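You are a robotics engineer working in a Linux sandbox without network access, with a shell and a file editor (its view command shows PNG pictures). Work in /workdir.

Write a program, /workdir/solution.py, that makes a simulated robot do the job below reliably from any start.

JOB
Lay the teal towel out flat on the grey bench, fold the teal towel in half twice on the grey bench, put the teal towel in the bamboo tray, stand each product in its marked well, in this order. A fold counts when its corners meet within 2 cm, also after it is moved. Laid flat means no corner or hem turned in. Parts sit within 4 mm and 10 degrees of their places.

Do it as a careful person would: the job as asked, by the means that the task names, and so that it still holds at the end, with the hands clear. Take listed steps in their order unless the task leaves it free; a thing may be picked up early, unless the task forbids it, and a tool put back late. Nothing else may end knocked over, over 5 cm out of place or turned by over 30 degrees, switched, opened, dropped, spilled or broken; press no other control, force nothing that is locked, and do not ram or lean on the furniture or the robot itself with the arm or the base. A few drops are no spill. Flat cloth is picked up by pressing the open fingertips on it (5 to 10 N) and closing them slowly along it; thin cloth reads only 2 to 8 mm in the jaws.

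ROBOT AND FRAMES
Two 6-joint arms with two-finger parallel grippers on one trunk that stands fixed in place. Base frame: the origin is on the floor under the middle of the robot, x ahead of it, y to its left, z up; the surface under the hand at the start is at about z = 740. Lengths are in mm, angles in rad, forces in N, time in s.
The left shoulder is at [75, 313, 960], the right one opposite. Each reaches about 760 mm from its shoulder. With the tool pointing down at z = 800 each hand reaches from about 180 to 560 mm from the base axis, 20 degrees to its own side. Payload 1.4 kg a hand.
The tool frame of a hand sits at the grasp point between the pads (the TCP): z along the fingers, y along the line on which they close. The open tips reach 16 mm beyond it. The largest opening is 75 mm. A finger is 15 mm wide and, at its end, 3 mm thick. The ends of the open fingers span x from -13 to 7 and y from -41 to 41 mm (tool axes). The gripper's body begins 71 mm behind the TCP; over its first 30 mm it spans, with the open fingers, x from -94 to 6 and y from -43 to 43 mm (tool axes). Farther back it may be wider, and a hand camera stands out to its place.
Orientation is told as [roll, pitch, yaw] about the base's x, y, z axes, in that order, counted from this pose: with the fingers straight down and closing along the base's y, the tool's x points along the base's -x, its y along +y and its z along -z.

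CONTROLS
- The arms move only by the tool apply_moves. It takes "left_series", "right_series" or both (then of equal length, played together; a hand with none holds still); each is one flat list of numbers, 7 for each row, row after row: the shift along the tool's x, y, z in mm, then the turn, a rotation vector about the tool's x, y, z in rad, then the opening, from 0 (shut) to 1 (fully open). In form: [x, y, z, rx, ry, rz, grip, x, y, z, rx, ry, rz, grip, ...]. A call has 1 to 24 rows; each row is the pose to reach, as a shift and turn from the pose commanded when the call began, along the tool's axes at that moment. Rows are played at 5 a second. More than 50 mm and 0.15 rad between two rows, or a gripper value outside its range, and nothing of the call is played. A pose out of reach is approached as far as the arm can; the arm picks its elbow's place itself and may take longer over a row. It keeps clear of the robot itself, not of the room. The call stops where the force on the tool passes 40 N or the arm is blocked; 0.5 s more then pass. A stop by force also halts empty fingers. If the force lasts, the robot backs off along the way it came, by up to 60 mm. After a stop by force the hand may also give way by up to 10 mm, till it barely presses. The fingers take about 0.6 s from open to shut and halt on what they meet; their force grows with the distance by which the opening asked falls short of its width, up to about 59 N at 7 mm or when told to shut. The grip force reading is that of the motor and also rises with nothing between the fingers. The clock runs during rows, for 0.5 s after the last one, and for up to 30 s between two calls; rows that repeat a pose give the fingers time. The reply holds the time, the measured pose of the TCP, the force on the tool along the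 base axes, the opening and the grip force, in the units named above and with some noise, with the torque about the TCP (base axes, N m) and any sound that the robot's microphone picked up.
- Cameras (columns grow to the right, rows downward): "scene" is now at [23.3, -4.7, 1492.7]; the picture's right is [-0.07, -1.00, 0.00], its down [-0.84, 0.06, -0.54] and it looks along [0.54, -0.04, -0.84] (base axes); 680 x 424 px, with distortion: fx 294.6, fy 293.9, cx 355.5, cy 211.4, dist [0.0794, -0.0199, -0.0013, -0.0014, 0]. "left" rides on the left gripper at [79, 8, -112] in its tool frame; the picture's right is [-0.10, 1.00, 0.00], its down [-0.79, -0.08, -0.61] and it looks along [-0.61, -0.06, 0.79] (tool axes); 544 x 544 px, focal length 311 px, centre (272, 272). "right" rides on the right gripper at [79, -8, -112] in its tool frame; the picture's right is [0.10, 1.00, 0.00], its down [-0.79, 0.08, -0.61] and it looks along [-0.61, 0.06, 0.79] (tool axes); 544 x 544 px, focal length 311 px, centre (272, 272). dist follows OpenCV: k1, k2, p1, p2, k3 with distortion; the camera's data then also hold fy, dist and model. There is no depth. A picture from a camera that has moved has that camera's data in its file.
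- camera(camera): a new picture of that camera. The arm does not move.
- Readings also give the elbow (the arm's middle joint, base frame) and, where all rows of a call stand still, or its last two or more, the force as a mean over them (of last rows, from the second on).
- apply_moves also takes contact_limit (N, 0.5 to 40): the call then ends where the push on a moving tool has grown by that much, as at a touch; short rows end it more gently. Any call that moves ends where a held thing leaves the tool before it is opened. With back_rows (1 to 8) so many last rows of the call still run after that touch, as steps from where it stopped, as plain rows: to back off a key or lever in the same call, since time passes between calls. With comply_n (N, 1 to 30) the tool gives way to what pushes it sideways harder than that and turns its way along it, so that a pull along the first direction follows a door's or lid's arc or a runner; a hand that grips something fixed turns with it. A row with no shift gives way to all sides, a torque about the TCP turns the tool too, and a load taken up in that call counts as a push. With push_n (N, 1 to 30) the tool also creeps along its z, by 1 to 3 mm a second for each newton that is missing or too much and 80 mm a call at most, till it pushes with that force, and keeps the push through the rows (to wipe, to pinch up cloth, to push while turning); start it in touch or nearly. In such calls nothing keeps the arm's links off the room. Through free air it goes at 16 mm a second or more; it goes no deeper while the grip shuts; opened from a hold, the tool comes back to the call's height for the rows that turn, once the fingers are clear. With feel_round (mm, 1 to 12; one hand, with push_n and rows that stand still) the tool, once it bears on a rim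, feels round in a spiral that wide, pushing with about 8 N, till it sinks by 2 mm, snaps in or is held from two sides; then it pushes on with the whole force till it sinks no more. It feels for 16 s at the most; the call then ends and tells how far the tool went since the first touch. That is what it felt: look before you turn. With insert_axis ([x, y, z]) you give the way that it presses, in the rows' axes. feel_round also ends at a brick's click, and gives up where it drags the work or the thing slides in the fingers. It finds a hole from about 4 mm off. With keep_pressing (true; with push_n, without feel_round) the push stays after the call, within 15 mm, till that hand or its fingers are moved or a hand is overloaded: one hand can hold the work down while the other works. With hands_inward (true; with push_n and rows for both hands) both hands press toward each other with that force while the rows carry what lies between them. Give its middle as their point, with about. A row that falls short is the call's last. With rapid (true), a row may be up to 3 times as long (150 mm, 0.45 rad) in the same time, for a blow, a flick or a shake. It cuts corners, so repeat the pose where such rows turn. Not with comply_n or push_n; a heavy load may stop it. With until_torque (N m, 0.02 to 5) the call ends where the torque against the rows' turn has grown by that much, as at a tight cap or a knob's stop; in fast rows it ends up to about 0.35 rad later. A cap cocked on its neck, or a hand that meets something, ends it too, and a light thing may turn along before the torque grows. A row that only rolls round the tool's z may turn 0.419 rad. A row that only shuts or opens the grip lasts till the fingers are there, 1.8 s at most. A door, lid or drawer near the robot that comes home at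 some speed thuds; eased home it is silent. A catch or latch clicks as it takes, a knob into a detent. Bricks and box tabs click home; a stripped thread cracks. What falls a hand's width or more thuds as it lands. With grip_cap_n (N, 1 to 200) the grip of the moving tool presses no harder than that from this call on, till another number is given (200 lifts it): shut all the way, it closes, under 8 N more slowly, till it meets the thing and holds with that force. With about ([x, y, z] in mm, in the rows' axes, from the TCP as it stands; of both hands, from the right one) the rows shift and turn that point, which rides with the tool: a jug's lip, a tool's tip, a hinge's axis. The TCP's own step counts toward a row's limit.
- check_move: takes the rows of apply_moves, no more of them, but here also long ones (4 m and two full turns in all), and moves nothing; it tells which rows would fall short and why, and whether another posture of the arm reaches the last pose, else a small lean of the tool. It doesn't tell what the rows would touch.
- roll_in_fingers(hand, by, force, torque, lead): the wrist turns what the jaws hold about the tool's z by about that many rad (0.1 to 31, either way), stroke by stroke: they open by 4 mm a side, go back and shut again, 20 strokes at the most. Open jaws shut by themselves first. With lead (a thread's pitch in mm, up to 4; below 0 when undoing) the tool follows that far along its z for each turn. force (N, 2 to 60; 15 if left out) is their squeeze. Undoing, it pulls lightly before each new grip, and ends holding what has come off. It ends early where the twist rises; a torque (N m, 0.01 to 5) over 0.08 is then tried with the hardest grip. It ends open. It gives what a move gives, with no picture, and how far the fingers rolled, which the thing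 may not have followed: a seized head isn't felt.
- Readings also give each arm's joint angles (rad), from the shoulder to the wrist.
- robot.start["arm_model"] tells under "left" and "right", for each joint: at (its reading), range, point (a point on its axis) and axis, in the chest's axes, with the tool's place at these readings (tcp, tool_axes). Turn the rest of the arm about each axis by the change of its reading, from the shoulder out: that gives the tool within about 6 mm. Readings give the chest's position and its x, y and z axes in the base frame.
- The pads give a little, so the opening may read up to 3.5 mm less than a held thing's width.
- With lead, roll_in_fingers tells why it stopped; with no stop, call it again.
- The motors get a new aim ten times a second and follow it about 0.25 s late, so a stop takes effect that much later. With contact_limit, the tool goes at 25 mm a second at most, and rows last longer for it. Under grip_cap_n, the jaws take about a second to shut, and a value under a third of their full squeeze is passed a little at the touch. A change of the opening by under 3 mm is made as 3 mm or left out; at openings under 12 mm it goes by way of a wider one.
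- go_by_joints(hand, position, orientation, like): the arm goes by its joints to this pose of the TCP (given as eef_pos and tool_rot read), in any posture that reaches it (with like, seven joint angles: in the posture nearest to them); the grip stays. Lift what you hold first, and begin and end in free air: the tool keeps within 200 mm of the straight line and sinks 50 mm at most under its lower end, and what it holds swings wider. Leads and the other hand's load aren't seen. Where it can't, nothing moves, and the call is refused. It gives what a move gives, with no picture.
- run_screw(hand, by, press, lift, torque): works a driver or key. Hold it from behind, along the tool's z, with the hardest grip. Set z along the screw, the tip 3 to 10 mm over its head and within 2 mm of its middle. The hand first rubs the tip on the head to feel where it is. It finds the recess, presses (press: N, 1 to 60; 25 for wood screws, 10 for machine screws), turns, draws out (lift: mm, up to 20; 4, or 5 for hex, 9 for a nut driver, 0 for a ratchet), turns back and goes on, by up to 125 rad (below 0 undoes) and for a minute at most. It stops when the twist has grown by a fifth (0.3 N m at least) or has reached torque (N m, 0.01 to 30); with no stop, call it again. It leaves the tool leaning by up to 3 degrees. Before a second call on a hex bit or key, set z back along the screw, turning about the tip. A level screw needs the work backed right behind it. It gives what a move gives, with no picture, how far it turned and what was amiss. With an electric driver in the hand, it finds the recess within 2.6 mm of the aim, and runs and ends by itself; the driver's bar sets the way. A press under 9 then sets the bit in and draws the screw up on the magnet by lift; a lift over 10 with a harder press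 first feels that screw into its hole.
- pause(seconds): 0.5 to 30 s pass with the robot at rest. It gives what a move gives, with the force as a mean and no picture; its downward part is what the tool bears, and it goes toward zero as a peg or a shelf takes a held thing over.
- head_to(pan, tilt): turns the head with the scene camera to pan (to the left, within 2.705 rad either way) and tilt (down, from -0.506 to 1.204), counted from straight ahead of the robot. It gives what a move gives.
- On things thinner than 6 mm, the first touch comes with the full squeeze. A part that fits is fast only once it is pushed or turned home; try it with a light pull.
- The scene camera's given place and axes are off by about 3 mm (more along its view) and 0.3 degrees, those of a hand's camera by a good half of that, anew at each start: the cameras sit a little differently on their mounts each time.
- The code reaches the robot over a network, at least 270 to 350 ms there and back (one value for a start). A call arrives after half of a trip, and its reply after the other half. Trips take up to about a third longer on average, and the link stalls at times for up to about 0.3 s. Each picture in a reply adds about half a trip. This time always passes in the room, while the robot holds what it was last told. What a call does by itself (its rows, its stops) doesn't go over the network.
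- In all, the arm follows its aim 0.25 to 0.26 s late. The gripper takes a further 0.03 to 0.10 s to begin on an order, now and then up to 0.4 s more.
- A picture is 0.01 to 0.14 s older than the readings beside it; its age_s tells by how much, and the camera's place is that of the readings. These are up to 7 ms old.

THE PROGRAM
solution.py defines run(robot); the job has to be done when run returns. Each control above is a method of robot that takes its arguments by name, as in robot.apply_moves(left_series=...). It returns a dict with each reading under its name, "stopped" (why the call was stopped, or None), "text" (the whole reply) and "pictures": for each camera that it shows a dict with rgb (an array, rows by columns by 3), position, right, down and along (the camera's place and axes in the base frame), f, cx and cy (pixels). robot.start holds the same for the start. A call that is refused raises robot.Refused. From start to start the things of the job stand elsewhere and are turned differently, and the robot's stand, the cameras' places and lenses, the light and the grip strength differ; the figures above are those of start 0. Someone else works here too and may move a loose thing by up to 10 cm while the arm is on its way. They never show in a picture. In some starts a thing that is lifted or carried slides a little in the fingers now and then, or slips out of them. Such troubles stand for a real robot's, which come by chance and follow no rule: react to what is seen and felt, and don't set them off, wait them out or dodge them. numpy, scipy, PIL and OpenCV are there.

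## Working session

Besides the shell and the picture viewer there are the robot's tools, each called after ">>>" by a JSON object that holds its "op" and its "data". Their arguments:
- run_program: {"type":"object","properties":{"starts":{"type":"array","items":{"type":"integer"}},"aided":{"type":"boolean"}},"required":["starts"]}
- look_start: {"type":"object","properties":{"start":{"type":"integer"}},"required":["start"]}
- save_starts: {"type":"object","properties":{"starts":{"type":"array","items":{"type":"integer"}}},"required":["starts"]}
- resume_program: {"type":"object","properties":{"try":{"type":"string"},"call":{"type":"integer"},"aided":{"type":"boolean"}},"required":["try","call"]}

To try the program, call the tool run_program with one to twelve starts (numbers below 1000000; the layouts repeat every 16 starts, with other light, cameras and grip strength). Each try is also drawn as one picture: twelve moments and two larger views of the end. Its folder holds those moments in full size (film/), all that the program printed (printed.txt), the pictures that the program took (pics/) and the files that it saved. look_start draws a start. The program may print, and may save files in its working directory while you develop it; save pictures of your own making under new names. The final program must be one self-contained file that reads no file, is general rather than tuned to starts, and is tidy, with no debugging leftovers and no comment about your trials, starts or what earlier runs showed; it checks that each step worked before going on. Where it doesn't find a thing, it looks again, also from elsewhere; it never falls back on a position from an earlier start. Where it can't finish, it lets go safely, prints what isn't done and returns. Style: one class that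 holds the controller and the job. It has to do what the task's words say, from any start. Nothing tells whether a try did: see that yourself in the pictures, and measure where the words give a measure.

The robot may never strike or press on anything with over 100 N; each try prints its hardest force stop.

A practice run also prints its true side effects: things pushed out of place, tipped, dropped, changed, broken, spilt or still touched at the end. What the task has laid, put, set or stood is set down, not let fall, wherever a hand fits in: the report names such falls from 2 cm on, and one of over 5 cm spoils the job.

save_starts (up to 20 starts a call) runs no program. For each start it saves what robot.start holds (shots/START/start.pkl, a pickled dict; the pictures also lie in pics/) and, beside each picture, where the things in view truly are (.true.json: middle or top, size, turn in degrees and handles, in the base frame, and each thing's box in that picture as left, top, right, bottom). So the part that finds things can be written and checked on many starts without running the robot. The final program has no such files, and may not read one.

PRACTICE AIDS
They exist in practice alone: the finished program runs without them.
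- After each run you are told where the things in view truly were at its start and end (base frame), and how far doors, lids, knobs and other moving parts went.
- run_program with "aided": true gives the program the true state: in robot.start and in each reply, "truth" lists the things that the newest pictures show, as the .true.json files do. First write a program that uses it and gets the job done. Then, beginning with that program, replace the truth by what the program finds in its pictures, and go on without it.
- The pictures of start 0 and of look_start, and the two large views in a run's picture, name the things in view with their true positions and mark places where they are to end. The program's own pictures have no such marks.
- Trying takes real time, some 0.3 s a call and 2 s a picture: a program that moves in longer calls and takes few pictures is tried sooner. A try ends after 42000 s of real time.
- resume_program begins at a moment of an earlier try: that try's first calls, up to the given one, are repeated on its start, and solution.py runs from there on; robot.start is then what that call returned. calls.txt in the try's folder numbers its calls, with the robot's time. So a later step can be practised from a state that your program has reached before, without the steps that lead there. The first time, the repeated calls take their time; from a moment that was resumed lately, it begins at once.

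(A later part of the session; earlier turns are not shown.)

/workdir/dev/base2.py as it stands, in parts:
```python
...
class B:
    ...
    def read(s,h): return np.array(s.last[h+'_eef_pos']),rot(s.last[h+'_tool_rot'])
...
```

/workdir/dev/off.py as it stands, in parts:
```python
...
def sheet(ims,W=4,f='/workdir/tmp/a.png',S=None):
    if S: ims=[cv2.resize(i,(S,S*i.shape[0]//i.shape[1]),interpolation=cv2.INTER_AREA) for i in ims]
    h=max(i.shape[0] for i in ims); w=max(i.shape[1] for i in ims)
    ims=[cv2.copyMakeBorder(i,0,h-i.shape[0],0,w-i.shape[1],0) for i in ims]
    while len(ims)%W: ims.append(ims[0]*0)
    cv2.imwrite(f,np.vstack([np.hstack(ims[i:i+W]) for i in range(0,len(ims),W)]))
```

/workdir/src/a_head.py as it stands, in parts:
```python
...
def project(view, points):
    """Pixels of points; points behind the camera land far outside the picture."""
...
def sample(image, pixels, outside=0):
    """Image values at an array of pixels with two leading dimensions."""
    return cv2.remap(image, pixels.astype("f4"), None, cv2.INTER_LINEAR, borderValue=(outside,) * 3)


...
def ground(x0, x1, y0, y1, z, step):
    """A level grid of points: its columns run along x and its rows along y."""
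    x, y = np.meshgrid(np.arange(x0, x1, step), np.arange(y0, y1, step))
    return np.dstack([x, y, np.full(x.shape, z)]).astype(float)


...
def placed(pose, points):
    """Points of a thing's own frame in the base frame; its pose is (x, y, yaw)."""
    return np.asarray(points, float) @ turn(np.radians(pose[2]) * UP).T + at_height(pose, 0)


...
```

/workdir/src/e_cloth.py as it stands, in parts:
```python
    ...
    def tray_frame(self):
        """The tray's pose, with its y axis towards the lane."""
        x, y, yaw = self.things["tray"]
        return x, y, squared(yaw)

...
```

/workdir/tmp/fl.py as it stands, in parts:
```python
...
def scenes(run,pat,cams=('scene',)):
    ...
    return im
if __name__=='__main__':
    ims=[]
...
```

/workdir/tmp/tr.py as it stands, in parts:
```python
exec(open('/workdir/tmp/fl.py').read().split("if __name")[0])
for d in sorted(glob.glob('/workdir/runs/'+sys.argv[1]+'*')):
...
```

>>> {"op": "run_program", "data": {"starts": [244,245,246,248,249,250,251,252,253,254,255], "aided": false}}

```text
start 244: the program ran to its end; ended at 1498 s after 636 calls; force stops 0; side effects: none; picture: runs/106_start244/film.png
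truly, at the start (base frame, mm): teal towel middle [404.0, 1.0, 758.0], its own corners [[280.0, -23.0, 743.0], [403.0, -98.0, 743.0], [526.0, -28.0, 743.0], [370.0, 110.0, 743.0]], 35% lying open; grey bench top [600.0, -55.0, 740.0], turned -90.0 degrees; facial tray top [365.0, -434.0, 745.0], turned -77.0 degrees; facial caddy middle [647.0, 181.0, 750.0], turned 169.0 degrees; small cleanser bottle middle [468.0, 219.0, 792.0], turned -97.0 degrees; small toner bottle middle [460.0, 152.0, 788.0], turned -97.0 degrees; small serum bottle middle [477.0, 287.0, 781.0], turned -97.0 degrees; small mask jar middle [392.0, 160.0, 769.0], turned -97.0 degrees; small cream jar middle [409.0, 295.0, 768.0], turned -97.0 degrees; small eye gel vial middle [401.0, 228.0, 776.0], turned -97.0 degrees; goods board middle [435.0, 224.0, 744.0], turned -97.0 degrees
truly, at the end (base frame, mm): teal towel middle [364.0, -395.0, 757.0], its own corners [[418.0, -316.0, 777.0], [418.0, -311.0, 748.0], [416.0, -308.0, 752.0], [415.0, -308.0, 759.0]], 26% lying open; grey bench top [600.0, -55.0, 740.0], turned -90.0 degrees; facial tray top [365.0, -434.0, 745.0], turned -77.0 degrees; facial caddy middle [647.0, 185.0, 750.0], turned 169.0 degrees; small cleanser bottle middle [704.0, 136.0, 790.0], turned -119.0 degrees; small toner bottle middle [641.0, 147.0, 786.0], turned -132.0 degrees; small serum bottle middle [578.0, 161.0, 779.0], turned -113.0 degrees; small mask jar middle [716.0, 197.0, 767.0], turned -106.0 degrees; small cream jar middle [653.0, 207.0, 766.0], turned -108.0 degrees; small eye gel vial middle [590.0, 222.0, 774.0], turned -114.0 degrees; bamboo tray middle [365.0, -434.0, 751.0], turned -77.0 degrees; goods board middle [433.0, 225.0, 744.0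], turned -98.0 degrees
 33 R19/4+L20/4 70 D 98  101 f1 14|f1 4|f2 20 h18|f2 10 h28|r5 l0 l9 l4 AGAIN 394  74 D 97 f1 3|f1 5|f2 18 h22|f2 19 h21|r0 r5 l8 l13 l4 AGAIN 729  68 D 77 D 84  92 D 99 f1 18|f1 5|f2 22 h6|f2 12 h17|tray 13|W98 tray 12|W99 tray 11|W100 ma 1|cl 1|cr 1|se 1|to 1|ey 1|Done.
1497

start 245: the program ran to its end; ended at 758 s after 310 calls; force stops 0; side effects: none; picture: runs/106_start245/film.png
truly, at the start (base frame, mm): teal towel middle [404.0, 1.0, 758.0], its own corners [[280.0, -23.0, 743.0], [403.0, -98.0, 743.0], [526.0, -28.0, 743.0], [370.0, 110.0, 743.0]], 35% lying open; grey bench top [600.0, -55.0, 740.0], turned -90.0 degrees; facial tray top [400.0, -438.0, 745.0], turned -100.0 degrees; facial caddy middle [677.0, 196.0, 750.0], turned 147.0 degrees; small cleanser bottle middle [485.0, 214.0, 792.0], turned -98.0 degrees; small toner bottle middle [476.0, 147.0, 788.0], turned -98.0 degrees; small serum bottle middle [495.0, 282.0, 781.0], turned -98.0 degrees; small mask jar middle [408.0, 157.0, 769.0], turned -98.0 degrees; small cream jar middle [427.0, 291.0, 768.0], turned -98.0 degrees; small eye gel vial middle [418.0, 224.0, 776.0], turned -98.0 degrees; goods board middle [452.0, 219.0, 744.0], turned -98.0 degrees; bamboo tray middle [400.0, -438.0, 751.0], turned -100.0 degrees
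truly, at the end (base frame, mm): teal towel middle [406.0, -402.0, 757.0], its own corners [[485.0, -344.0, 748.0], [487.0, -339.0, 755.0], [491.0, -340.0, 761.0], [494.0, -357.0, 768.0]], 26% lying open; grey bench top [600.0, -55.0, 740.0], turned -90.0 degrees; facial tray top [400.0, -438.0, 745.0], turned -100.0 degrees; facial caddy middle [677.0, 196.0, 750.0], turned 147.0 degrees; small cleanser bottle middle [709.0, 128.0, 790.0], turned -80.0 degrees; small toner bottle middle [656.0, 165.0, 786.0], turned -131.0 degrees; small serum bottle middle [603.0, 200.0, 779.0], turned -107.0 degrees; small mask jar middle [744.0, 181.0, 767.0], turned -104.0 degrees; small cream jar middle [691.0, 215.0, 766.0], turned -104.0 degrees; small eye gel vial middle [638.0, 251.0, 774.0], turned -131.0 degrees; bamboo tray middle [400.0, -438.0, 751.0], turned -100.0 degrees; goods board middle [452.0, 219.0, 744.0], turned -98.0 degrees
 33 R16/4+L28/4 81  92 D 99  101 f1 18|f1 5|f2 18 h10|f2 9 h16|tray 12|W98 tray 13|W96 tray 16|W93 ma 1|cl 1|cr 1|se 1|to 1|ey 1|Done.
757

start 246: the program ran to its end; ended at 1048 s after 425 calls; force stops 0; side effects: none; picture: runs/106_start246/film.png
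truly, at the start (base frame, mm): teal towel middle [404.0, 1.0, 758.0], its own corners [[280.0, -23.0, 743.0], [403.0, -98.0, 743.0], [526.0, -28.0, 743.0], [370.0, 110.0, 743.0]], 35% lying open; grey bench top [600.0, -55.0, 740.0], turned -90.0 degrees; facial tray top [407.0, -379.0, 745.0], turned -73.0 degrees; facial caddy middle [656.0, 152.0, 750.0], turned 155.0 degrees; small cleanser bottle middle [472.0, 240.0, 792.0], turned -99.0 degrees; small toner bottle middle [461.0, 173.0, 788.0], turned -99.0 degrees; small serum bottle middle [482.0, 307.0, 781.0], turned -99.0 degrees; small mask jar middle [394.0, 183.0, 769.0], turned -99.0 degrees; small cream jar middle [415.0, 318.0, 768.0], turned -99.0 degrees; small eye gel vial middle [404.0, 251.0, 776.0], turned -99.0 degrees; bamboo tray middle [407.0, -379.0, 751.0], turned -73.0 degrees; goods board middle [438.0, 245.0, 744.0], turned -99.0 degrees
truly, at the end (base frame, mm): teal towel middle [399.0, -343.0, 758.0], its own corners [[441.0, -253.0, 748.0], [449.0, -256.0, 766.0], [445.0, -251.0, 755.0], [436.0, -253.0, 753.0]], 26% lying open; grey bench top [600.0, -55.0, 740.0], turned -90.0 degrees; facial tray top [407.0, -379.0, 745.0], turned -72.0 degrees; facial caddy middle [656.0, 152.0, 750.0], turned 155.0 degrees; small cleanser bottle middle [698.0, 89.0, 790.0], turned -89.0 degrees; small toner bottle middle [640.0, 117.0, 786.0], turned -119.0 degrees; small serum bottle middle [582.0, 144.0, 779.0], turned -116.0 degrees; small mask jar middle [723.0, 148.0, 767.0], turned -112.0 degrees; small cream jar middle [666.0, 173.0, 766.0], turned -114.0 degrees; small eye gel vial middle [608.0, 201.0, 774.0], turned -101.0 degrees; bamboo tray middle [407.0, -379.0, 751.0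], turned -72.0 degrees; goods board middle [438.0, 245.0, 744.0], turned -99.0 degrees
 33 R23/5+L28/4 74 R29/1+L16/4 29 R9/4+L24/2 95  99 AGAIN 333  63 D 39 R25/4+L31/5 97  100 f1 16|f1 11|f2 12 h10|tray 16|W94 tray 8|W104 ma 1|cl 1|ey 1|cr 1|to 1|se 1|Done.
1047

start 248: the program ran to its end; ended at 1015 s after 412 calls; force stops 0; side effects: none; picture: runs/106_start248/film.png
truly, at the start (base frame, mm): teal towel middle [404.0, 1.0, 758.0], its own corners [[280.0, -23.0, 743.0], [403.0, -98.0, 743.0], [526.0, -28.0, 743.0], [370.0, 110.0, 743.0]], 35% lying open; grey bench top [600.0, -55.0, 740.0], turned -90.0 degrees; facial tray top [355.0, -404.0, 745.0], turned -66.0 degrees; facial caddy middle [671.0, 267.0, 750.0], turned -167.0 degrees; small cleanser bottle middle [465.0, 250.0, 792.0], turned -95.0 degrees; small toner bottle middle [458.0, 182.0, 788.0], turned -95.0 degrees; small serum bottle middle [471.0, 318.0, 781.0], turned -95.0 degrees; small mask jar middle [391.0, 189.0, 769.0], turned -95.0 degrees; small cream jar middle [403.0, 324.0, 768.0], turned -95.0 degrees; small eye gel vial middle [397.0, 256.0, 776.0], turned -95.0 degrees; bamboo tray middle [355.0, -404.0, 751.0], turned -66.0 degrees; goods board middle [431.0, 253.0, 744.0], turned -95.0 degrees
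truly, at the end (base frame, mm): teal towel middle [342.0, -374.0, 758.0], its own corners [[377.0, -281.0, 754.0], [373.0, -286.0, 748.0], [383.0, -281.0, 774.0], [372.0, -276.0, 757.0]], 26% lying open; grey bench top [600.0, -55.0, 740.0], turned -90.0 degrees; facial tray top [355.0, -404.0, 745.0], turned -66.0 degrees; facial caddy middle [671.0, 267.0, 750.0], turned -168.0 degrees; small cleanser bottle middle [742.0, 245.0, 790.0], turned -92.0 degrees; small toner bottle middle [680.0, 231.0, 786.0], turned -104.0 degrees; small serum bottle middle [618.0, 216.0, 779.0], turned -87.0 degrees; small mask jar middle [729.0, 305.0, 767.0], turned -114.0 degrees; small cream jar middle [667.0, 292.0, 766.0], turned -99.0 degrees; small eye gel vial middle [605.0, 277.0, 774.0], turned -89.0 degrees; bamboo tray middle [355.0, -404.0, 751.0], turned -66.0 degrees; goods board middle [431.0, 253.0, 744.0], turned -95.0 degrees
 34 R20/4+L28/4 81  88 R30/4....+L20/1 43 R32/5...+L19/75.. 43 R9/5+L17/5 76 D 92  100 f1 15|f1 6|f2 14 h18|tray 13|W101 ma 1|cl 1|cr 1|to 1|ey 1|se 1|Done.
1015

start 249: the program ran to its end; ended at 652 s after 281 calls; force stops 0; side effects: none; picture: runs/106_start249/film.png
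truly, at the start (base frame, mm): teal towel middle [404.0, -49.0, 758.0], its own corners [[280.0, -73.0, 743.0], [403.0, -148.0, 743.0], [526.0, -78.0, 743.0], [370.0, 60.0, 743.0]], 35% lying open; grey bench top [600.0, -105.0, 740.0], turned -90.0 degrees; facial tray top [383.0, -418.0, 745.0], turned -87.0 degrees; facial caddy middle [637.0, 105.0, 750.0], turned -6.0 degrees; small cleanser bottle middle [482.0, 204.0, 792.0], turned -89.0 degrees; small toner bottle middle [483.0, 136.0, 788.0], turned -89.0 degrees; small serum bottle middle [480.0, 272.0, 781.0], turned -89.0 degrees; small mask jar middle [415.0, 135.0, 769.0], turned -89.0 degrees; small cream jar middle [412.0, 271.0, 768.0], turned -89.0 degrees; small eye gel vial middle [414.0, 203.0, 776.0], turned -89.0 degrees; bamboo tray middle [383.0, -418.0, 751.0], turned -87.0 degrees; goods board middle [448.0, 204.0, 744.0], turned -89.0 degrees
truly, at the end (base frame, mm): teal towel middle [376.0, -383.0, 758.0], its own corners [[437.0, -307.0, 755.0], [430.0, -304.0, 754.0], [428.0, -304.0, 760.0], [431.0, -310.0, 780.0]], 25% lying open; grey bench top [600.0, -105.0, 740.0], turned -90.0 degrees; facial tray top [383.0, -418.0, 745.0], turned -87.0 degrees; facial caddy middle [637.0, 105.0, 750.0], turned -6.0 degrees; small cleanser bottle middle [579.0, 148.0, 790.0], turned -72.0 degrees; small toner bottle middle [643.0, 141.0, 786.0], turned -150.0 degrees; small serum bottle middle [706.0, 135.0, 779.0], turned -99.0 degrees; small mask jar middle [572.0, 88.0, 767.0], turned -87.0 degrees; small cream jar middle [636.0, 79.0, 766.0], turned -85.0 degrees; small eye gel vial middle [699.0, 74.0, 774.0], turned -113.0 degrees; bamboo tray middle [383.0, -418.0, 751.0],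 turned -87.0 degrees; goods board middle [448.0, 204.0, 744.0], turned -89.0 degrees
 34 R22/4+L29/4 92  98  100 f1 19|f1 15|f2 13 h18|tray 12|W99 tray 12|W103 se 1|ey 1|cr 1|to 1|ma 1|cl 1|Done.
651

start 250: the program ran to its end; ended at 1339 s after 580 calls; force stops 0; side effects: none; picture: runs/106_start250/film.png
truly, at the start (base frame, mm): teal towel middle [404.0, 1.0, 758.0], its own corners [[280.0, -23.0, 743.0], [403.0, -98.0, 743.0], [526.0, -28.0, 743.0], [370.0, 110.0, 743.0]], 35% lying open; grey bench top [600.0, -55.0, 740.0], turned -90.0 degrees; facial tray top [419.0, -454.0, 745.0], turned -70.0 degrees; facial caddy middle [663.0, 120.0, 750.0], turned -77.0 degrees; small cleanser bottle middle [473.0, 244.0, 792.0], turned -85.0 degrees; small toner bottle middle [478.0, 176.0, 788.0], turned -85.0 degrees; small serum bottle middle [452.0, 385.0, 752.0], turned -176.0 degrees; small mask jar middle [411.0, 170.0, 769.0], turned -85.0 degrees; small cream jar middle [399.0, 306.0, 768.0], turned -85.0 degrees; small eye gel vial middle [405.0, 238.0, 776.0], turned -85.0 degrees; goods board middle [439.0, 241.0, 744.0], turned -85.0 degrees
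truly, at the end (base frame, mm): teal towel middle [406.0, -418.0, 757.0], its own corners [[438.0, -328.0, 761.0], [449.0, -328.0, 772.0], [442.0, -330.0, 750.0], [437.0, -328.0, 755.0]], 26% lying open; grey bench top [600.0, -55.0, 740.0], turned -90.0 degrees; facial tray top [419.0, -454.0, 745.0], turned -70.0 degrees; facial caddy middle [663.0, 121.0, 750.0], turned -77.0 degrees; small cleanser bottle middle [686.0, 193.0, 790.0], turned -107.0 degrees; small toner bottle middle [701.0, 130.0, 786.0], turned -144.0 degrees; small serum bottle middle [715.0, 67.0, 779.0], turned 25.0 degrees; small mask jar middle [626.0, 178.0, 767.0], turned -136.0 degrees; small cream jar middle [641.0, 115.0, 766.0], turned -104.0 degrees; small eye gel vial middle [655.0, 52.0, 774.0], turned -117.0 degrees; bamboo tray middle [419.0, -454.0, 751.0], turned -70.0 degrees; goods board middle [439.0, 241.0, 744.0], turned -85.0 degrees
 33 R16/5+L25/5 92  99 f1 14|f1 7|f2 18 h22|f2 14 h29|r3 l0 l5 AGAIN 337  74 D 80  82 D 39 R32/4+L17/4 86  95 D 97 f1 13|f1 5|f2 10 h19|tray 14|W98 tray 4|W106 se 1|to 1|ey 1|cr 1|ma 1|cl 1|Done.
1339

start 251: the program ran to its end; ended at 1565 s after 683 calls; force stops 0; side effects: none; picture: runs/106_start251/film.png
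truly, at the start (base frame, mm): teal towel middle [404.0, 1.0, 758.0], its own corners [[280.0, -23.0, 743.0], [403.0, -98.0, 743.0], [526.0, -28.0, 743.0], [370.0, 110.0, 743.0]], 35% lying open; grey bench top [600.0, -55.0, 740.0], turned -90.0 degrees; facial tray top [324.0, -349.0, 745.0], turned -85.0 degrees; facial caddy middle [637.0, 149.0, 750.0], turned 8.0 degrees; small cleanser bottle middle [469.0, 241.0, 792.0], turned -84.0 degrees; small toner bottle middle [476.0, 174.0, 788.0], turned -84.0 degrees; small serum bottle middle [453.0, 383.0, 752.0], turned -172.0 degrees; small mask jar middle [408.0, 167.0, 769.0], turned -84.0 degrees; small cream jar middle [394.0, 302.0, 768.0], turned -84.0 degrees; small eye gel vial middle [401.0, 234.0, 776.0], turned -84.0 degrees; bamboo tray middle [324.0, -349.0, 751.0], turned -85.0 degrees; goods board middle [435.0, 238.0, 744.0], turned -84.0 degrees
truly, at the end (base frame, mm): teal towel middle [329.0, -304.0, 759.0], its own corners [[401.0, -243.0, 783.0], [397.0, -231.0, 761.0], [397.0, -231.0, 755.0], [393.0, -231.0, 748.0]], 25% lying open; grey bench top [600.0, -55.0, 740.0], turned -90.0 degrees; facial tray top [324.0, -349.0, 745.0], turned -85.0 degrees; facial caddy middle [642.0, 151.0, 750.0], turned 9.0 degrees; small cleanser bottle middle [572.0, 178.0, 790.0], turned -33.0 degrees; small toner bottle middle [638.0, 188.0, 786.0], turned -77.0 degrees; small serum bottle middle [701.0, 198.0, 779.0], turned -1.0 degrees; small mask jar middle [584.0, 118.0, 767.0], turned -82.0 degrees; small cream jar middle [647.0, 126.0, 766.0], turned -81.0 degrees; small eye gel vial middle [710.0, 136.0, 774.0], turned -122.0 degrees; bamboo tray middle [324.0, -349.0, 751.0], turned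 -85.0 degrees; goods board middle [435.0, 238.0, 744.0], turned -84.0 degrees
 33 R17/5+L19/5 94  98 f1 13|f1 9|AGAIN 181  43 D 95  97 f1 14|f1 4|AGAIN 319  41 D 98 f1 32|r4 l4 AGAIN 471  77 D 97 AGAIN 556  97 f1 15|f1 4|f2 23 h9|f2 23 h15|r0 r4 l3 AGAIN 795  69 D 80  81 D 98  99 f1 12|f1 3|f2 12 h14|tray 21|W88 tray 13|W97 tray 13|W99 ey 1|se 1|ma 1|cr 1|cl 1|to 0 no|to 1|Done.
1564

start 252: the program ran to its end; ended at 654 s after 275 calls; force stops 0; side effects: none; picture: runs/106_start252/film.png
truly, at the start (base frame, mm): teal towel middle [404.0, -49.0, 758.0], its own corners [[280.0, -73.0, 743.0], [403.0, -148.0, 743.0], [526.0, -78.0, 743.0], [370.0, 60.0, 743.0]], 35% lying open; grey bench top [600.0, -105.0, 740.0], turned -90.0 degrees; facial tray top [448.0, -420.0, 745.0], turned -120.0 degrees; facial caddy middle [647.0, 178.0, 750.0], turned 140.0 degrees; small cleanser bottle middle [469.0, 192.0, 792.0], turned -101.0 degrees; small toner bottle middle [456.0, 125.0, 788.0], turned -101.0 degrees; small serum bottle middle [482.0, 258.0, 781.0], turned -101.0 degrees; small mask jar middle [390.0, 137.0, 769.0], turned -101.0 degrees; small cream jar middle [415.0, 271.0, 768.0], turned -101.0 degrees; small eye gel vial middle [402.0, 204.0, 776.0], turned -101.0 degrees; goods board middle [436.0, 198.0, 744.0], turned -101.0 degrees
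truly, at the end (base frame, mm): teal towel middle [462.0, -393.0, 761.0], its own corners [[552.0, -357.0, 750.0], [552.0, -352.0, 754.0], [552.0, -352.0, 760.0], [549.0, -358.0, 778.0]], 23% lying open; grey bench top [600.0, -105.0, 740.0], turned -90.0 degrees; facial tray top [448.0, -420.0, 745.0], turned -120.0 degrees; facial caddy middle [647.0, 179.0, 750.0], turned 140.0 degrees; small cleanser bottle middle [673.0, 108.0, 790.0], turned -80.0 degrees; small toner bottle middle [624.0, 150.0, 786.0], turned -132.0 degrees; small serum bottle middle [574.0, 190.0, 779.0], turned -87.0 degrees; small mask jar middle [712.0, 157.0, 767.0], turned -107.0 degrees; small cream jar middle [662.0, 196.0, 766.0], turned -106.0 degrees; small eye gel vial middle [614.0, 238.0, 774.0], turned -152.0 degrees; bamboo tray middle [448.0, -420.0, 751.0], turned -120.0 degrees; goods board middle [436.0, 198.0, 744.0], turned -101.0 degrees
 33 R19/5+L27/5 93  98 f1 16|f1 10|f2 20 h2|f2 13 h10|tray 10|W102 ma 1|cl 1|cr 1|se 1|to 1|ey 1|Done.
653

start 253: the program ran to its end; ended at 1793 s after 734 calls; force stops 0; side effects: none; picture: runs/106_start253/film.png
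truly, at the start (base frame, mm): teal towel middle [404.0, 101.0, 758.0], its own corners [[280.0, 77.0, 743.0], [403.0, 2.0, 743.0], [526.0, 72.0, 743.0], [370.0, 210.0, 743.0]], 35% lying open; grey bench top [600.0, 45.0, 740.0], turned -90.0 degrees; facial tray top [360.0, -261.0, 745.0], turned -110.0 degrees; facial caddy middle [668.0, 263.0, 750.0], turned 71.0 degrees; small cleanser bottle middle [466.0, 339.0, 792.0], turned -94.0 degrees; small toner bottle middle [461.0, 271.0, 788.0], turned -94.0 degrees; small serum bottle middle [471.0, 407.0, 781.0], turned -94.0 degrees; small mask jar middle [393.0, 276.0, 769.0], turned -94.0 degrees; small cream jar middle [373.0, 459.0, 764.0], turned 179.0 degrees; small eye gel vial middle [398.0, 344.0, 776.0], turned -94.0 degrees; bamboo tray middle [360.0, -261.0, 751.0], turned -110.0 degrees; goods board middle [432.0, 341.0, 744.0], turned -94.0 degrees
truly, at the end (base frame, mm): teal towel middle [369.0, -236.0, 758.0], its own corners [[454.0, -180.0, 748.0], [448.0, -176.0, 755.0], [455.0, -177.0, 762.0], [452.0, -184.0, 775.0]], 26% lying open; grey bench top [600.0, 45.0, 740.0], turned -90.0 degrees; facial tray top [360.0, -261.0, 745.0], turned -110.0 degrees; facial caddy middle [667.0, 266.0, 750.0], turned 71.0 degrees; small cleanser bottle middle [612.0, 219.0, 790.0], turned -69.0 degrees; small toner bottle middle [632.0, 277.0, 786.0], turned 8.0 degrees; small serum bottle middle [652.0, 340.0, 779.0], turned -46.0 degrees; small mask jar middle [669.0, 197.0, 767.0], turned -59.0 degrees; small cream jar middle [691.0, 257.0, 766.0], turned 168.0 degrees; small eye gel vial middle [712.0, 319.0, 774.0], turned -82.0 degrees; goods board middle [432.0, 341.0, 744.0], turned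 -94.0 degrees; bamboo tray middle [360.0, -261.0, 751.0], turned -110.0 degrees
 34 R17/4+L21/4 96  100 f1 20|f1 31|r4 l4 AGAIN 243  86  95 D 98  101 f1 8|f1 9|f2 37 h5|f2 26 h7|r5 l0 l5 AGAIN 585  70 D 83  85 D 84  85 R32/75 79 D 98  102 f1 22|r4 l3 AGAIN 1044  85  87 D 81  88 D 99  101 f1 11|f1 11|f2 11 h7|tray 9|W101 ey 1|cr 0 no|cr 1|ma 1|se 1|to 1|cl 1|Done.
1792

start 254: the program ran to its end; ended at 705 s after 295 calls; force stops 0; side effects: none; picture: runs/106_start254/film.png
truly, at the start (base frame, mm): teal towel middle [404.0, 1.0, 758.0], its own corners [[280.0, -23.0, 743.0], [403.0, -98.0, 743.0], [526.0, -28.0, 743.0], [370.0, 110.0, 743.0]], 35% lying open; grey bench top [600.0, -55.0, 740.0], turned -90.0 degrees; facial tray top [448.0, -450.0, 745.0], turned -80.0 degrees; facial caddy middle [658.0, 205.0, 750.0], turned 89.0 degrees; small cleanser bottle middle [487.0, 266.0, 792.0], turned -91.0 degrees; small toner bottle middle [486.0, 198.0, 788.0], turned -91.0 degrees; small serum bottle middle [488.0, 334.0, 781.0], turned -91.0 degrees; small mask jar middle [418.0, 199.0, 769.0], turned -91.0 degrees; small cream jar middle [420.0, 335.0, 768.0], turned -91.0 degrees; small eye gel vial middle [419.0, 267.0, 776.0], turned -91.0 degrees; goods board middle [453.0, 267.0, 744.0], turned -91.0 degrees
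truly, at the end (base frame, mm): teal towel middle [447.0, -413.0, 758.0], its own corners [[494.0, -333.0, 748.0], [500.0, -327.0, 754.0], [501.0, -322.0, 773.0], [500.0, -333.0, 771.0]], 26% lying open; grey bench top [600.0, -55.0, 740.0], turned -90.0 degrees; facial tray top [447.0, -448.0, 745.0], turned -80.0 degrees; facial caddy middle [658.0, 205.0, 750.0], turned 89.0 degrees; small cleanser bottle middle [619.0, 141.0, 790.0], turned -63.0 degrees; small toner bottle middle [619.0, 207.0, 786.0], turned 33.0 degrees; small serum bottle middle [623.0, 269.0, 779.0], turned -18.0 degrees; small mask jar middle [681.0, 141.0, 767.0], turned -90.0 degrees; small cream jar middle [683.0, 204.0, 766.0], turned -105.0 degrees; small eye gel vial middle [685.0, 269.0, 774.0], turned -88.0 degrees; bamboo tray middle [447.0, -448.0, 751.0], turned -80.0 degrees; goods board middle [453.0, 267.0, 744.0], turned -91.0 degrees
 33 R15/4+L30/5 92  99 f1 10|f1 4|f2 14 h5|tray 14|W98 tray 14|W100 tray 14|W104 ey 1|ma 1|cr 1|se 1|to 1|cl 1|Done.
705

start 255: the program ran to its end; ended at 723 s after 288 calls; force stops 0; side effects: none; picture: runs/106_start255/film.png
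truly, at the start (base frame, mm): teal towel middle [404.0, 1.0, 758.0], its own corners [[280.0, -23.0, 743.0], [403.0, -98.0, 743.0], [526.0, -28.0, 743.0], [370.0, 110.0, 743.0]], 35% lying open; grey bench top [600.0, -55.0, 740.0], turned -90.0 degrees; facial tray top [351.0, -433.0, 745.0], turned -81.0 degrees; facial caddy middle [666.0, 118.0, 750.0], turned 67.0 degrees; small cleanser bottle middle [485.0, 246.0, 792.0], turned -91.0 degrees; small toner bottle middle [484.0, 178.0, 788.0], turned -91.0 degrees; small serum bottle middle [486.0, 314.0, 781.0], turned -91.0 degrees; small mask jar middle [416.0, 179.0, 769.0], turned -91.0 degrees; small cream jar middle [418.0, 315.0, 768.0], turned -91.0 degrees; small eye gel vial middle [417.0, 247.0, 776.0], turned -91.0 degrees; goods board middle [451.0, 246.0, 744.0], turned -91.0 degrees
truly, at the end (base frame, mm): teal towel middle [348.0, -405.0, 758.0], its own corners [[406.0, -335.0, 748.0], [411.0, -329.0, 753.0], [410.0, -311.0, 754.0], [408.0, -320.0, 767.0]], 27% lying open; grey bench top [600.0, -55.0, 740.0], turned -90.0 degrees; facial tray top [351.0, -433.0, 745.0], turned -81.0 degrees; facial caddy middle [666.0, 118.0, 750.0], turned 67.0 degrees; small cleanser bottle middle [607.0, 72.0, 790.0], turned -65.0 degrees; small toner bottle middle [632.0, 133.0, 786.0], turned -151.0 degrees; small serum bottle middle [657.0, 191.0, 779.0], turned -4.0 degrees; small mask jar middle [664.0, 49.0, 767.0], turned -94.0 degrees; small cream jar middle [689.0, 107.0, 766.0], turned -91.0 degrees; small eye gel vial middle [714.0, 167.0, 774.0], turned -93.0 degrees; bamboo tray middle [351.0, -433.0, 751.0], turned -81.0 degrees; goods board middle [451.0, 246.0, 744.0], turned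 -91.0 degrees
 33 R19/4+L22/4 81  95 D 97  99 f1 8|f1 5|f2 12 h11|tray 11|W98 tray 11|W100 ey 1|cr 1|ma 1|se 1|to 1|cl 1|Done.
722
```

```bash
cd /workdir; cat > tmp/tv.py <<'E'
"tv.py RUN:lo:hi ... views rectified on the tray"
exec(open('/workdir/tmp/fl.py').read().split("if __name")[0])
ims=[]
for run in sys.argv[1:]:
  for j,v in scenes(run,os.environ.get('P','survey,peek'),os.environ.get('C','scene,right').split(',')):
    if 'tray' not in j.things or j.products: continue
    T=np.array(j.tray_frame())
    g=placed(T,ground(-140,140,-140,140,760,float(os.environ.get('S',1.1))).transpose(1,0,2)[::-1,::-1]); rgb=sample(v['rgb'],project(v,g))
    if (rgb[...,1]>1.4*rgb[...,0]+.02)[30:-30,30:-30].mean()<0.04: continue
    im=np.ascontiguousarray((rgb[...,::-1]*250).clip(0,255).astype('u1'))
    cv2.putText(im,'%s:%d'%(v['run'],v['n']),(2,12),0,0.45,(0,0,255),1,cv2.LINE_AA); ims.append(im)
sheet(ims,int(os.environ.get('W',7)))
E
python3 tmp/tv.py 106_255:0 106_245:0; for s in 255 245; do grep -E "sweep_tray" runs/106_start$s/out.txt | cut -d' ' -f1,5- | cut -c1-120; done
```

```text
140 tips [ 380.8 -535.8  787.4] err [0.3 0.1 2.4] [-0.2  0.   0.2] F [5.4, -4.8, -1.1] gap 75.0
141 tips [ 377.8 -526.5  754.6] err [-0.6 -2.5  4. ] [-0.2 -0.1  0. ] F [0.0, -0.7, 0.8] gap 75.0
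142 tips [ 374.8 -507.2  749.7] err [-1.9 -1.1 -0.9] [0.4 0.4 0. ] F [0.8, -2.1, -1.2] gap 75.0
143 tips [ 376.  -495.6  753.3] err [ 0.2 -3.1 -0.6] [-0. -0.  0.] F [2.6, -1.9, -1.0] gap 75.0
144 tips [ 375.5 -480.8  754.6] err [ 3.9 -5.4  0.7] [-0.7 -1.1 -0.2] F [4.3, -3.3, -0.2] gap 75.0
145 tips [ 367.7 -462.4  754.2] err [ 2.5 -4.8  0.2] [-0.3 -0.8 -0.1] F [2.1, -2.0, 0.2] gap 75.0
146 tips [ 365.5 -468.3  810.5] err [-1.3  0.9 -3.5] [ 0.2  0.  -0.2] F [1.7, 0.1, -0.9] gap 75.0
151 tips [ 370.6 -516.7  788.4] err [-0.4 -1.   3.4] [-0.2 -0.1  0.2] F [-0.8, -0.4, -0.1] gap 75.0
152 tips [ 369.  -504.4  752.3] err [-0.6 -1.6  2.6] [-0.3 -0.1  0.1] F [-0.1, -0.3, 1.0] gap 75.0
153 tips [ 365.6 -490.3  748.2] err [-2.3 -0.4 -2.2] [0.2 0.4 0.1] F [1.6, -2.0, -1.0] gap 75.0
154 tips [ 366.4 -480.6  754. ] err [-1.7 -1.3 -1.2] [0.  0.2 0. ] F [1.3, -2.6, -1.1] gap 75.0
155 tips [ 367.7 -471.   756.2] err [ 1.8 -4.6  1. ] [-0.5 -0.7  0. ] F [1.7, -1.3, 0.1] gap 75.0
156 tips [ 363.8 -456.8  756.2] err [ 3.4 -5.8  1.1] [-0.7 -0.8 -0.1] F [1.1, -2.5, -0.6] gap 75.0
157 tips [ 361.  -461.8  811.4] err [-0.9  0.8 -3.8] [-0.2  0.2 -0.1] F [0.6, -0.6, -0.6] gap 75.0
149 tips [ 402.6 -542.   788.4] err [-0.7  0.1  3.4] [-0.  -0.2  0.2] F [0.7, -1.1, 0.3] gap 74.8
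150 tips [ 407.3 -531.4  753.5] err [ 1.3 -1.   4. ] [-0.  -0.3 -0.1] F [-0.5, 0.3, 0.2] gap 74.8
151 tips [ 405.9 -515.3  748.2] err [-0.3 -0.6 -1.4] [ 0.3  0.1 -0.1] F [1.3, -1.8, -0.1] gap 74.8
152 tips [ 411.5 -502.6  752.5] err [ 1.  -1.9 -1.9] [ 0.3  0.1 -0.2] F [1.4, -2.4, -0.3] gap 74.8
153 tips [ 413.1 -487.   754.1] err [ 1.4 -2.2 -0.8] [ 0.2 -0.1 -0.1] F [1.7, -1.6, -0.4] gap 74.8
154 tips [ 417.1 -474.8  755. ] err [ 3.2 -4.7  0.1] [-0.1 -0.6 -0.3] F [1.5, -3.2, 0.6] gap 74.8
155 tips [ 412.  -479.2  811.5] err [ 0.3  2.6 -3.4] [ 0.4  0.2 -0.1] F [-0.7, 0.6, -2.0] gap 74.8
160 tips [ 429.7 -452.8  896.8] err [1.1 0.1 0.8] [-0.1 -0.6  0.3] F [4.4, -2.1, 1.5] gap 74.8
161 tips [ 405.3 -516.4  786.6] err [-0.3 -1.   1.6] [-0.4  0.1  0.3] F [1.2, -1.9, 1.1] gap 74.8
162 tips [ 408.5 -503.4  754.7] err [ 0.7 -1.1  3.3] [-0.3  0.2  0.2] F [0.5, -0.7, 1.5] gap 74.8
163 tips [ 407.  -491.8  748.4] err [-1.6 -0.3 -3. ] [0.1 0.7 0. ] F [0.2, -1.7, -0.4] gap 74.8
164 tips [ 412.4 -484.3  752.9] err [-0.6 -2.5 -3.1] [-0.2  0.2  0.1] F [2.1, -1.5, -1.0] gap 74.8
165 tips [ 416.  -473.6  756.9] err [ 2.2 -4.5  0.8] [-0.6 -0.5 -0.2] F [1.4, -1.7, 0.2] gap 74.8
166 tips [ 415.7 -459.6  756.2] err [ 3.  -3.4  0.2] [-0.6 -0.5  0. ] F [2.7, -1.8, -0.3] gap 74.8
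167 tips [ 409.8 -466.5  812.2] err [-0.6  1.3 -3.8] [-0.1  0.3 -0.1] F [-1.2, 0.6, -0.2] gap 74.8
172 tips [ 427.1 -446.3  897.1] err [1.  2.7 1.1] [ 0.1 -0.4  0.5] F [-6.1, 3.6, -2.2] gap 74.8
173 tips [ 400.6 -510.5  789.2] err [-1.2 -0.7  4.2] [-0.4 -0.2  0.3] F [2.1, -2.1, 0.8] gap 74.8
174 tips [ 404.  -499.5  750.3] err [-0.9 -2.4  1.5] [-0.3 -0.1  0.1] F [-3.2, 1.0, 3.0] gap 74.8
175 tips [ 404.3 -484.6  749.1] err [-2.2 -1.  -2.4] [ 0.   0.4 -0.1] F [0.8, -2.4, -1.4] gap 74.8
176 tips [ 409.2 -476.7  753.4] err [-0.8 -3.1 -2. ] [-0.1 -0.  -0.1] F [1.9, -2.1, -0.3] gap 74.8
177 tips [ 411.3 -462.8  754.9] err [ 0.7 -3.  -0.5] [-0.2 -0.1 -0.1] F [2.4, -2.5, 0.1] gap 74.8
178 tips [ 414.5 -453.5  755. ] err [ 3.4 -5.2 -0.4] [-0.6 -0.7 -0.2] F [1.5, -2.6, 0.2] gap 74.8
179 tips [ 408.2 -458.5  811.8] err [-0.7  1.5 -3.6] [ 0.   0.3 -0.1] F [0.0, 0.6, -1.2] gap 74.8
```

View /workdir/tmp/a.png

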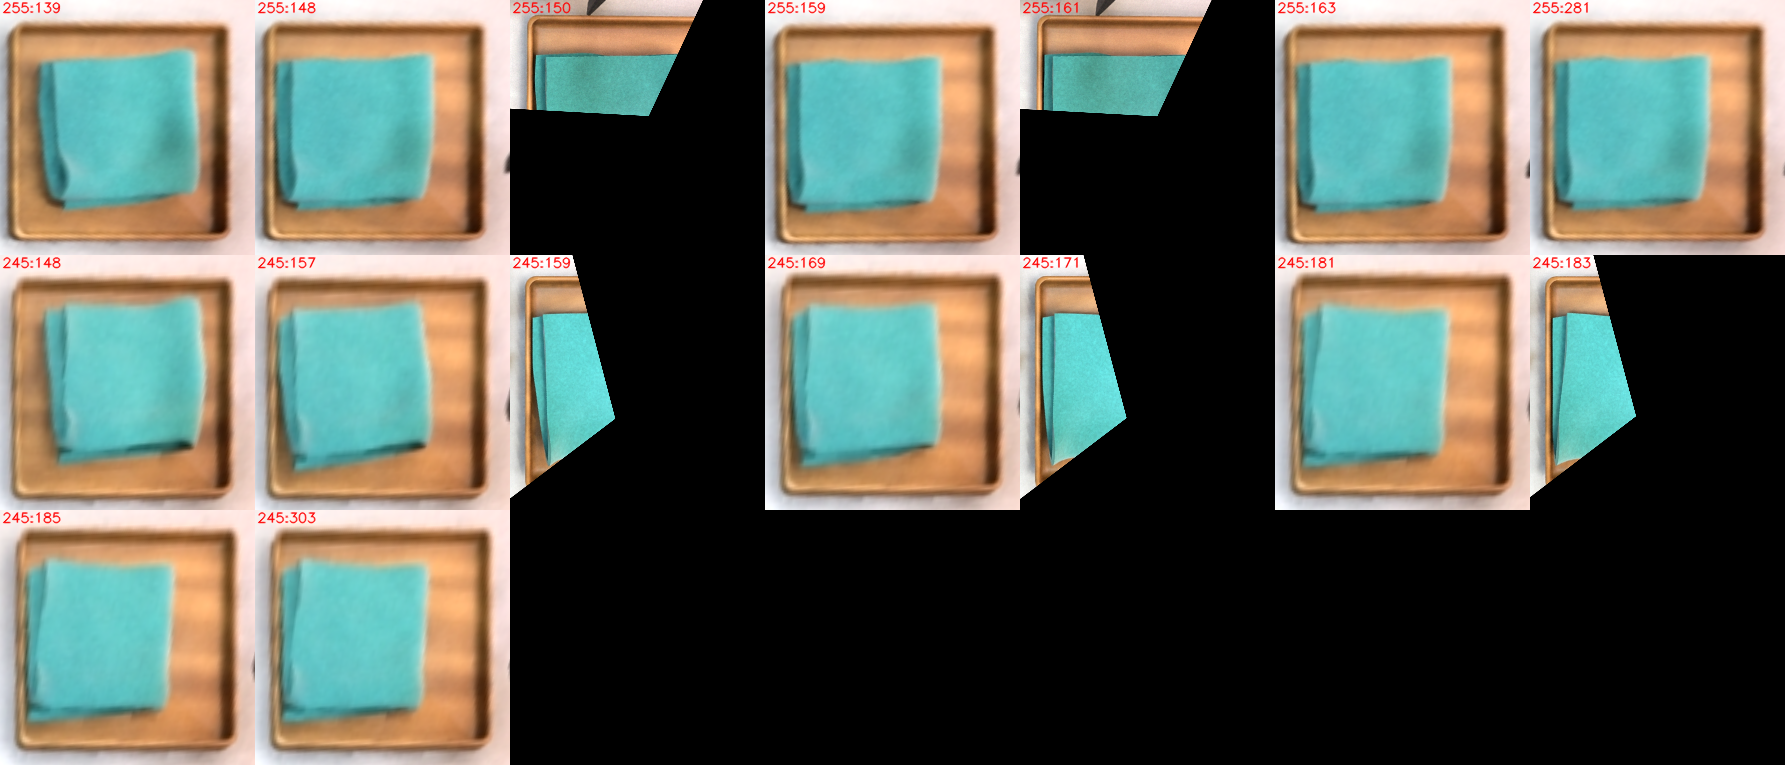

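```bash
cd /workdir; A=0 S=2.3 W=9 python3 tmp/fl.py overlook 106_251:30:250 106_246:0:165; sed -n '/^7[0-9] /,/^9[0-9] /p' runs/106_start251/out.txt | head -48 | cut -c1-175
```

```text
32
70 170.8 press/slide/fold_twice r tips [380.  -67.4 769.3] err [4.  0.9 6.3] [ 0.5 -0.5 -0.5] F [5.2, 5.5, -0.8] gap 74.9
71 172.5 press/slide/fold_twice r tips [378.3 -68.4 748.4] err [6.6 0.9 8.4] [ 0.6 -0.7 -0.2] F [0.6, -0.4, 1.9] gap 74.9
72 176.9 carry/slide/fold_twice r tips [ 361.5 -135.8  747.5] err [8.1 6.4 7.5] [ 1.5 -1.2  0.2] F [1.0, 2.2, 1.7] gap 74.8
73 178.4 carry/rise/slide r tips [ 362.5 -134.2  808.6] err [1.1 1.4 1.1] [0.8 0.2 0. ] F [-6.3, -2.0, -0.6] gap 74.9
74 181.9 carry/travel/park r tips [ 260.9 -469.8  945.4] err [0.7 0.2 1.4] [-0.2 -0.8 -0.4] F [-1.8, 0.2, -0.9] gap 74.9
75 cam scene look/overlook/fold_twice
TW 2 [[303.0, -227.0, 748.0], [544.0, -126.0, 748.0], [471.0, 6.0, 748.0], [216.0, -145.0, 748.0]] [261. 150. 296. 120.] 0.43 [[0]]
==== MARK tw75 75 181.9 420
76 cam scene look/overlook/tidy
TW 4 [[302.0, -226.0, 752.0], [541.0, -124.0, 752.0], [469.0, 6.0, 752.0], [215.0, -144.0, 752.0]] [260. 149. 294. 120.] 0.426 [[0]]
==== MARK tw76 76 181.9 421
==== MARK again76 76 181.9 421
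77 cam scene look/overlook/survey
78 cam scene look/overlook/lay_flat
FLAT 0.435 [261. 150. 297. 123.] [[307.0, -229.0], [218.0, -145.0]]
79 190.4 carry/travel/take_edge l tips [467.5 -13.7 805.4] err [-0.5  0.9  0.9] [-0.1  0.5  0.3] F [-12.7, 8.3, -0.3] gap 75.0
79 190.4 carry/travel/take_edge r tips [ 247.3 -154.2  809.2] err [4.1 0.7 4.8] [ 0.4 -0.9 -0.2] F [0.6, 0.1, 0.8] gap 74.9
80 cam left look/take_edge/redrape
81 cam right look/take_edge/redrape
82 193.2 press/pinch/take_edge l tips [469.7 -20.2 761.1] err [-0.2  0.7  2.6] [-0.4  0.5  0.2] F [-6.7, 4.4, 0.2] gap 42.0
82 193.2 press/pinch/take_edge r tips [ 248.3 -151.   763.4] err [5.1 1.  5. ] [ 0.4 -1.  -0. ] F [0.0, 0.3, 0.8] gap 41.9
83 195.2 press/pinch/take_edge l tips [471.1 -21.3 746.1] err [ 0.9  0.3 15.6] [-0.5  0.2  0.2] F [2.9, -0.4, 6.1] gap 42.0
83 195.2 press/pinch/take_edge r tips [ 246.4 -151.7  748.5] err [ 8.4  1.4 14.6] [ 0.4 -1.   0.1] F [0.5, -0.1, 8.6] gap 41.8
84 198.8 pinch/take_edge/redrape l tips [466.1 -33.1 748.6] err [10.7 -2.  18.5] [-1.7 -1.8  0.4] F [7.3, -2.9, 5.9] gap 3.8
84 198.8 pinch/take_edge/redrape r tips [ 246.9 -162.   747. ] err [ 0.3  6.4 13.6] [ 1.3  1.  -1. ] F [-2.0, 1.5, 7.0] gap 0.0
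85 200.6 carry/rise/take_edge l tips [464.6 -31.9 775.1] err [-1.5  1.1 -1.5] [ 0.  -0.4 -0.8] F [1.2, 0.0, 0.0] gap 3.6
85 200.6 carry/rise/take_edge r tips [ 250.6 -160.9  776.1] err [3.6 1.  1.2] [ 0.2 -0.2 -0.1] F [0.0, -0.3, -0.2] gap 0.0
     >> ['stopped in row 2 (right hand): the held thing left the tool; the commanded pose is now the measured one']
86 201.8 carry/rise/take_edge l tips [466.6 -33.6 779.3] err [ 0.4 -0.4  2.7] [-0.2 -0.5 -0.4] F [-7.3, 4.0, 1.0] gap 3.6
86 201.8 carry/rise/take_edge r tips [ 246.5 -162.5  774.9] err [-0.3 -0.6 -0.1] [-0.   0.1 -0.1] F [4.6, 3.4, -2.8] gap 0.0
87 203.1 shift/take_edge/redrape r tips [ 245.4 -162.   804.5] err [-1.4  0.  -0.5] [-0.   0.2 -0. ] F [-3.0, -2.9, 0.1] gap 74.5
88 cam right look/take_edge/redrape
89 205.1 press/pinch/take_edge r tips [ 241.7 -156.8  760.3] err [-1.3 -0.   1.8] [0.3 0.2 0.1] F [-1.0, -0.9, 1.1] gap 44.5
90 206.9 press/pinch/take_edge r tips [ 243.3 -156.6  748.9] err [-0.9  0.4 17.9] [-0.   0.7  0.2] F [0.4, -0.4, 12.1] gap 44.4
```

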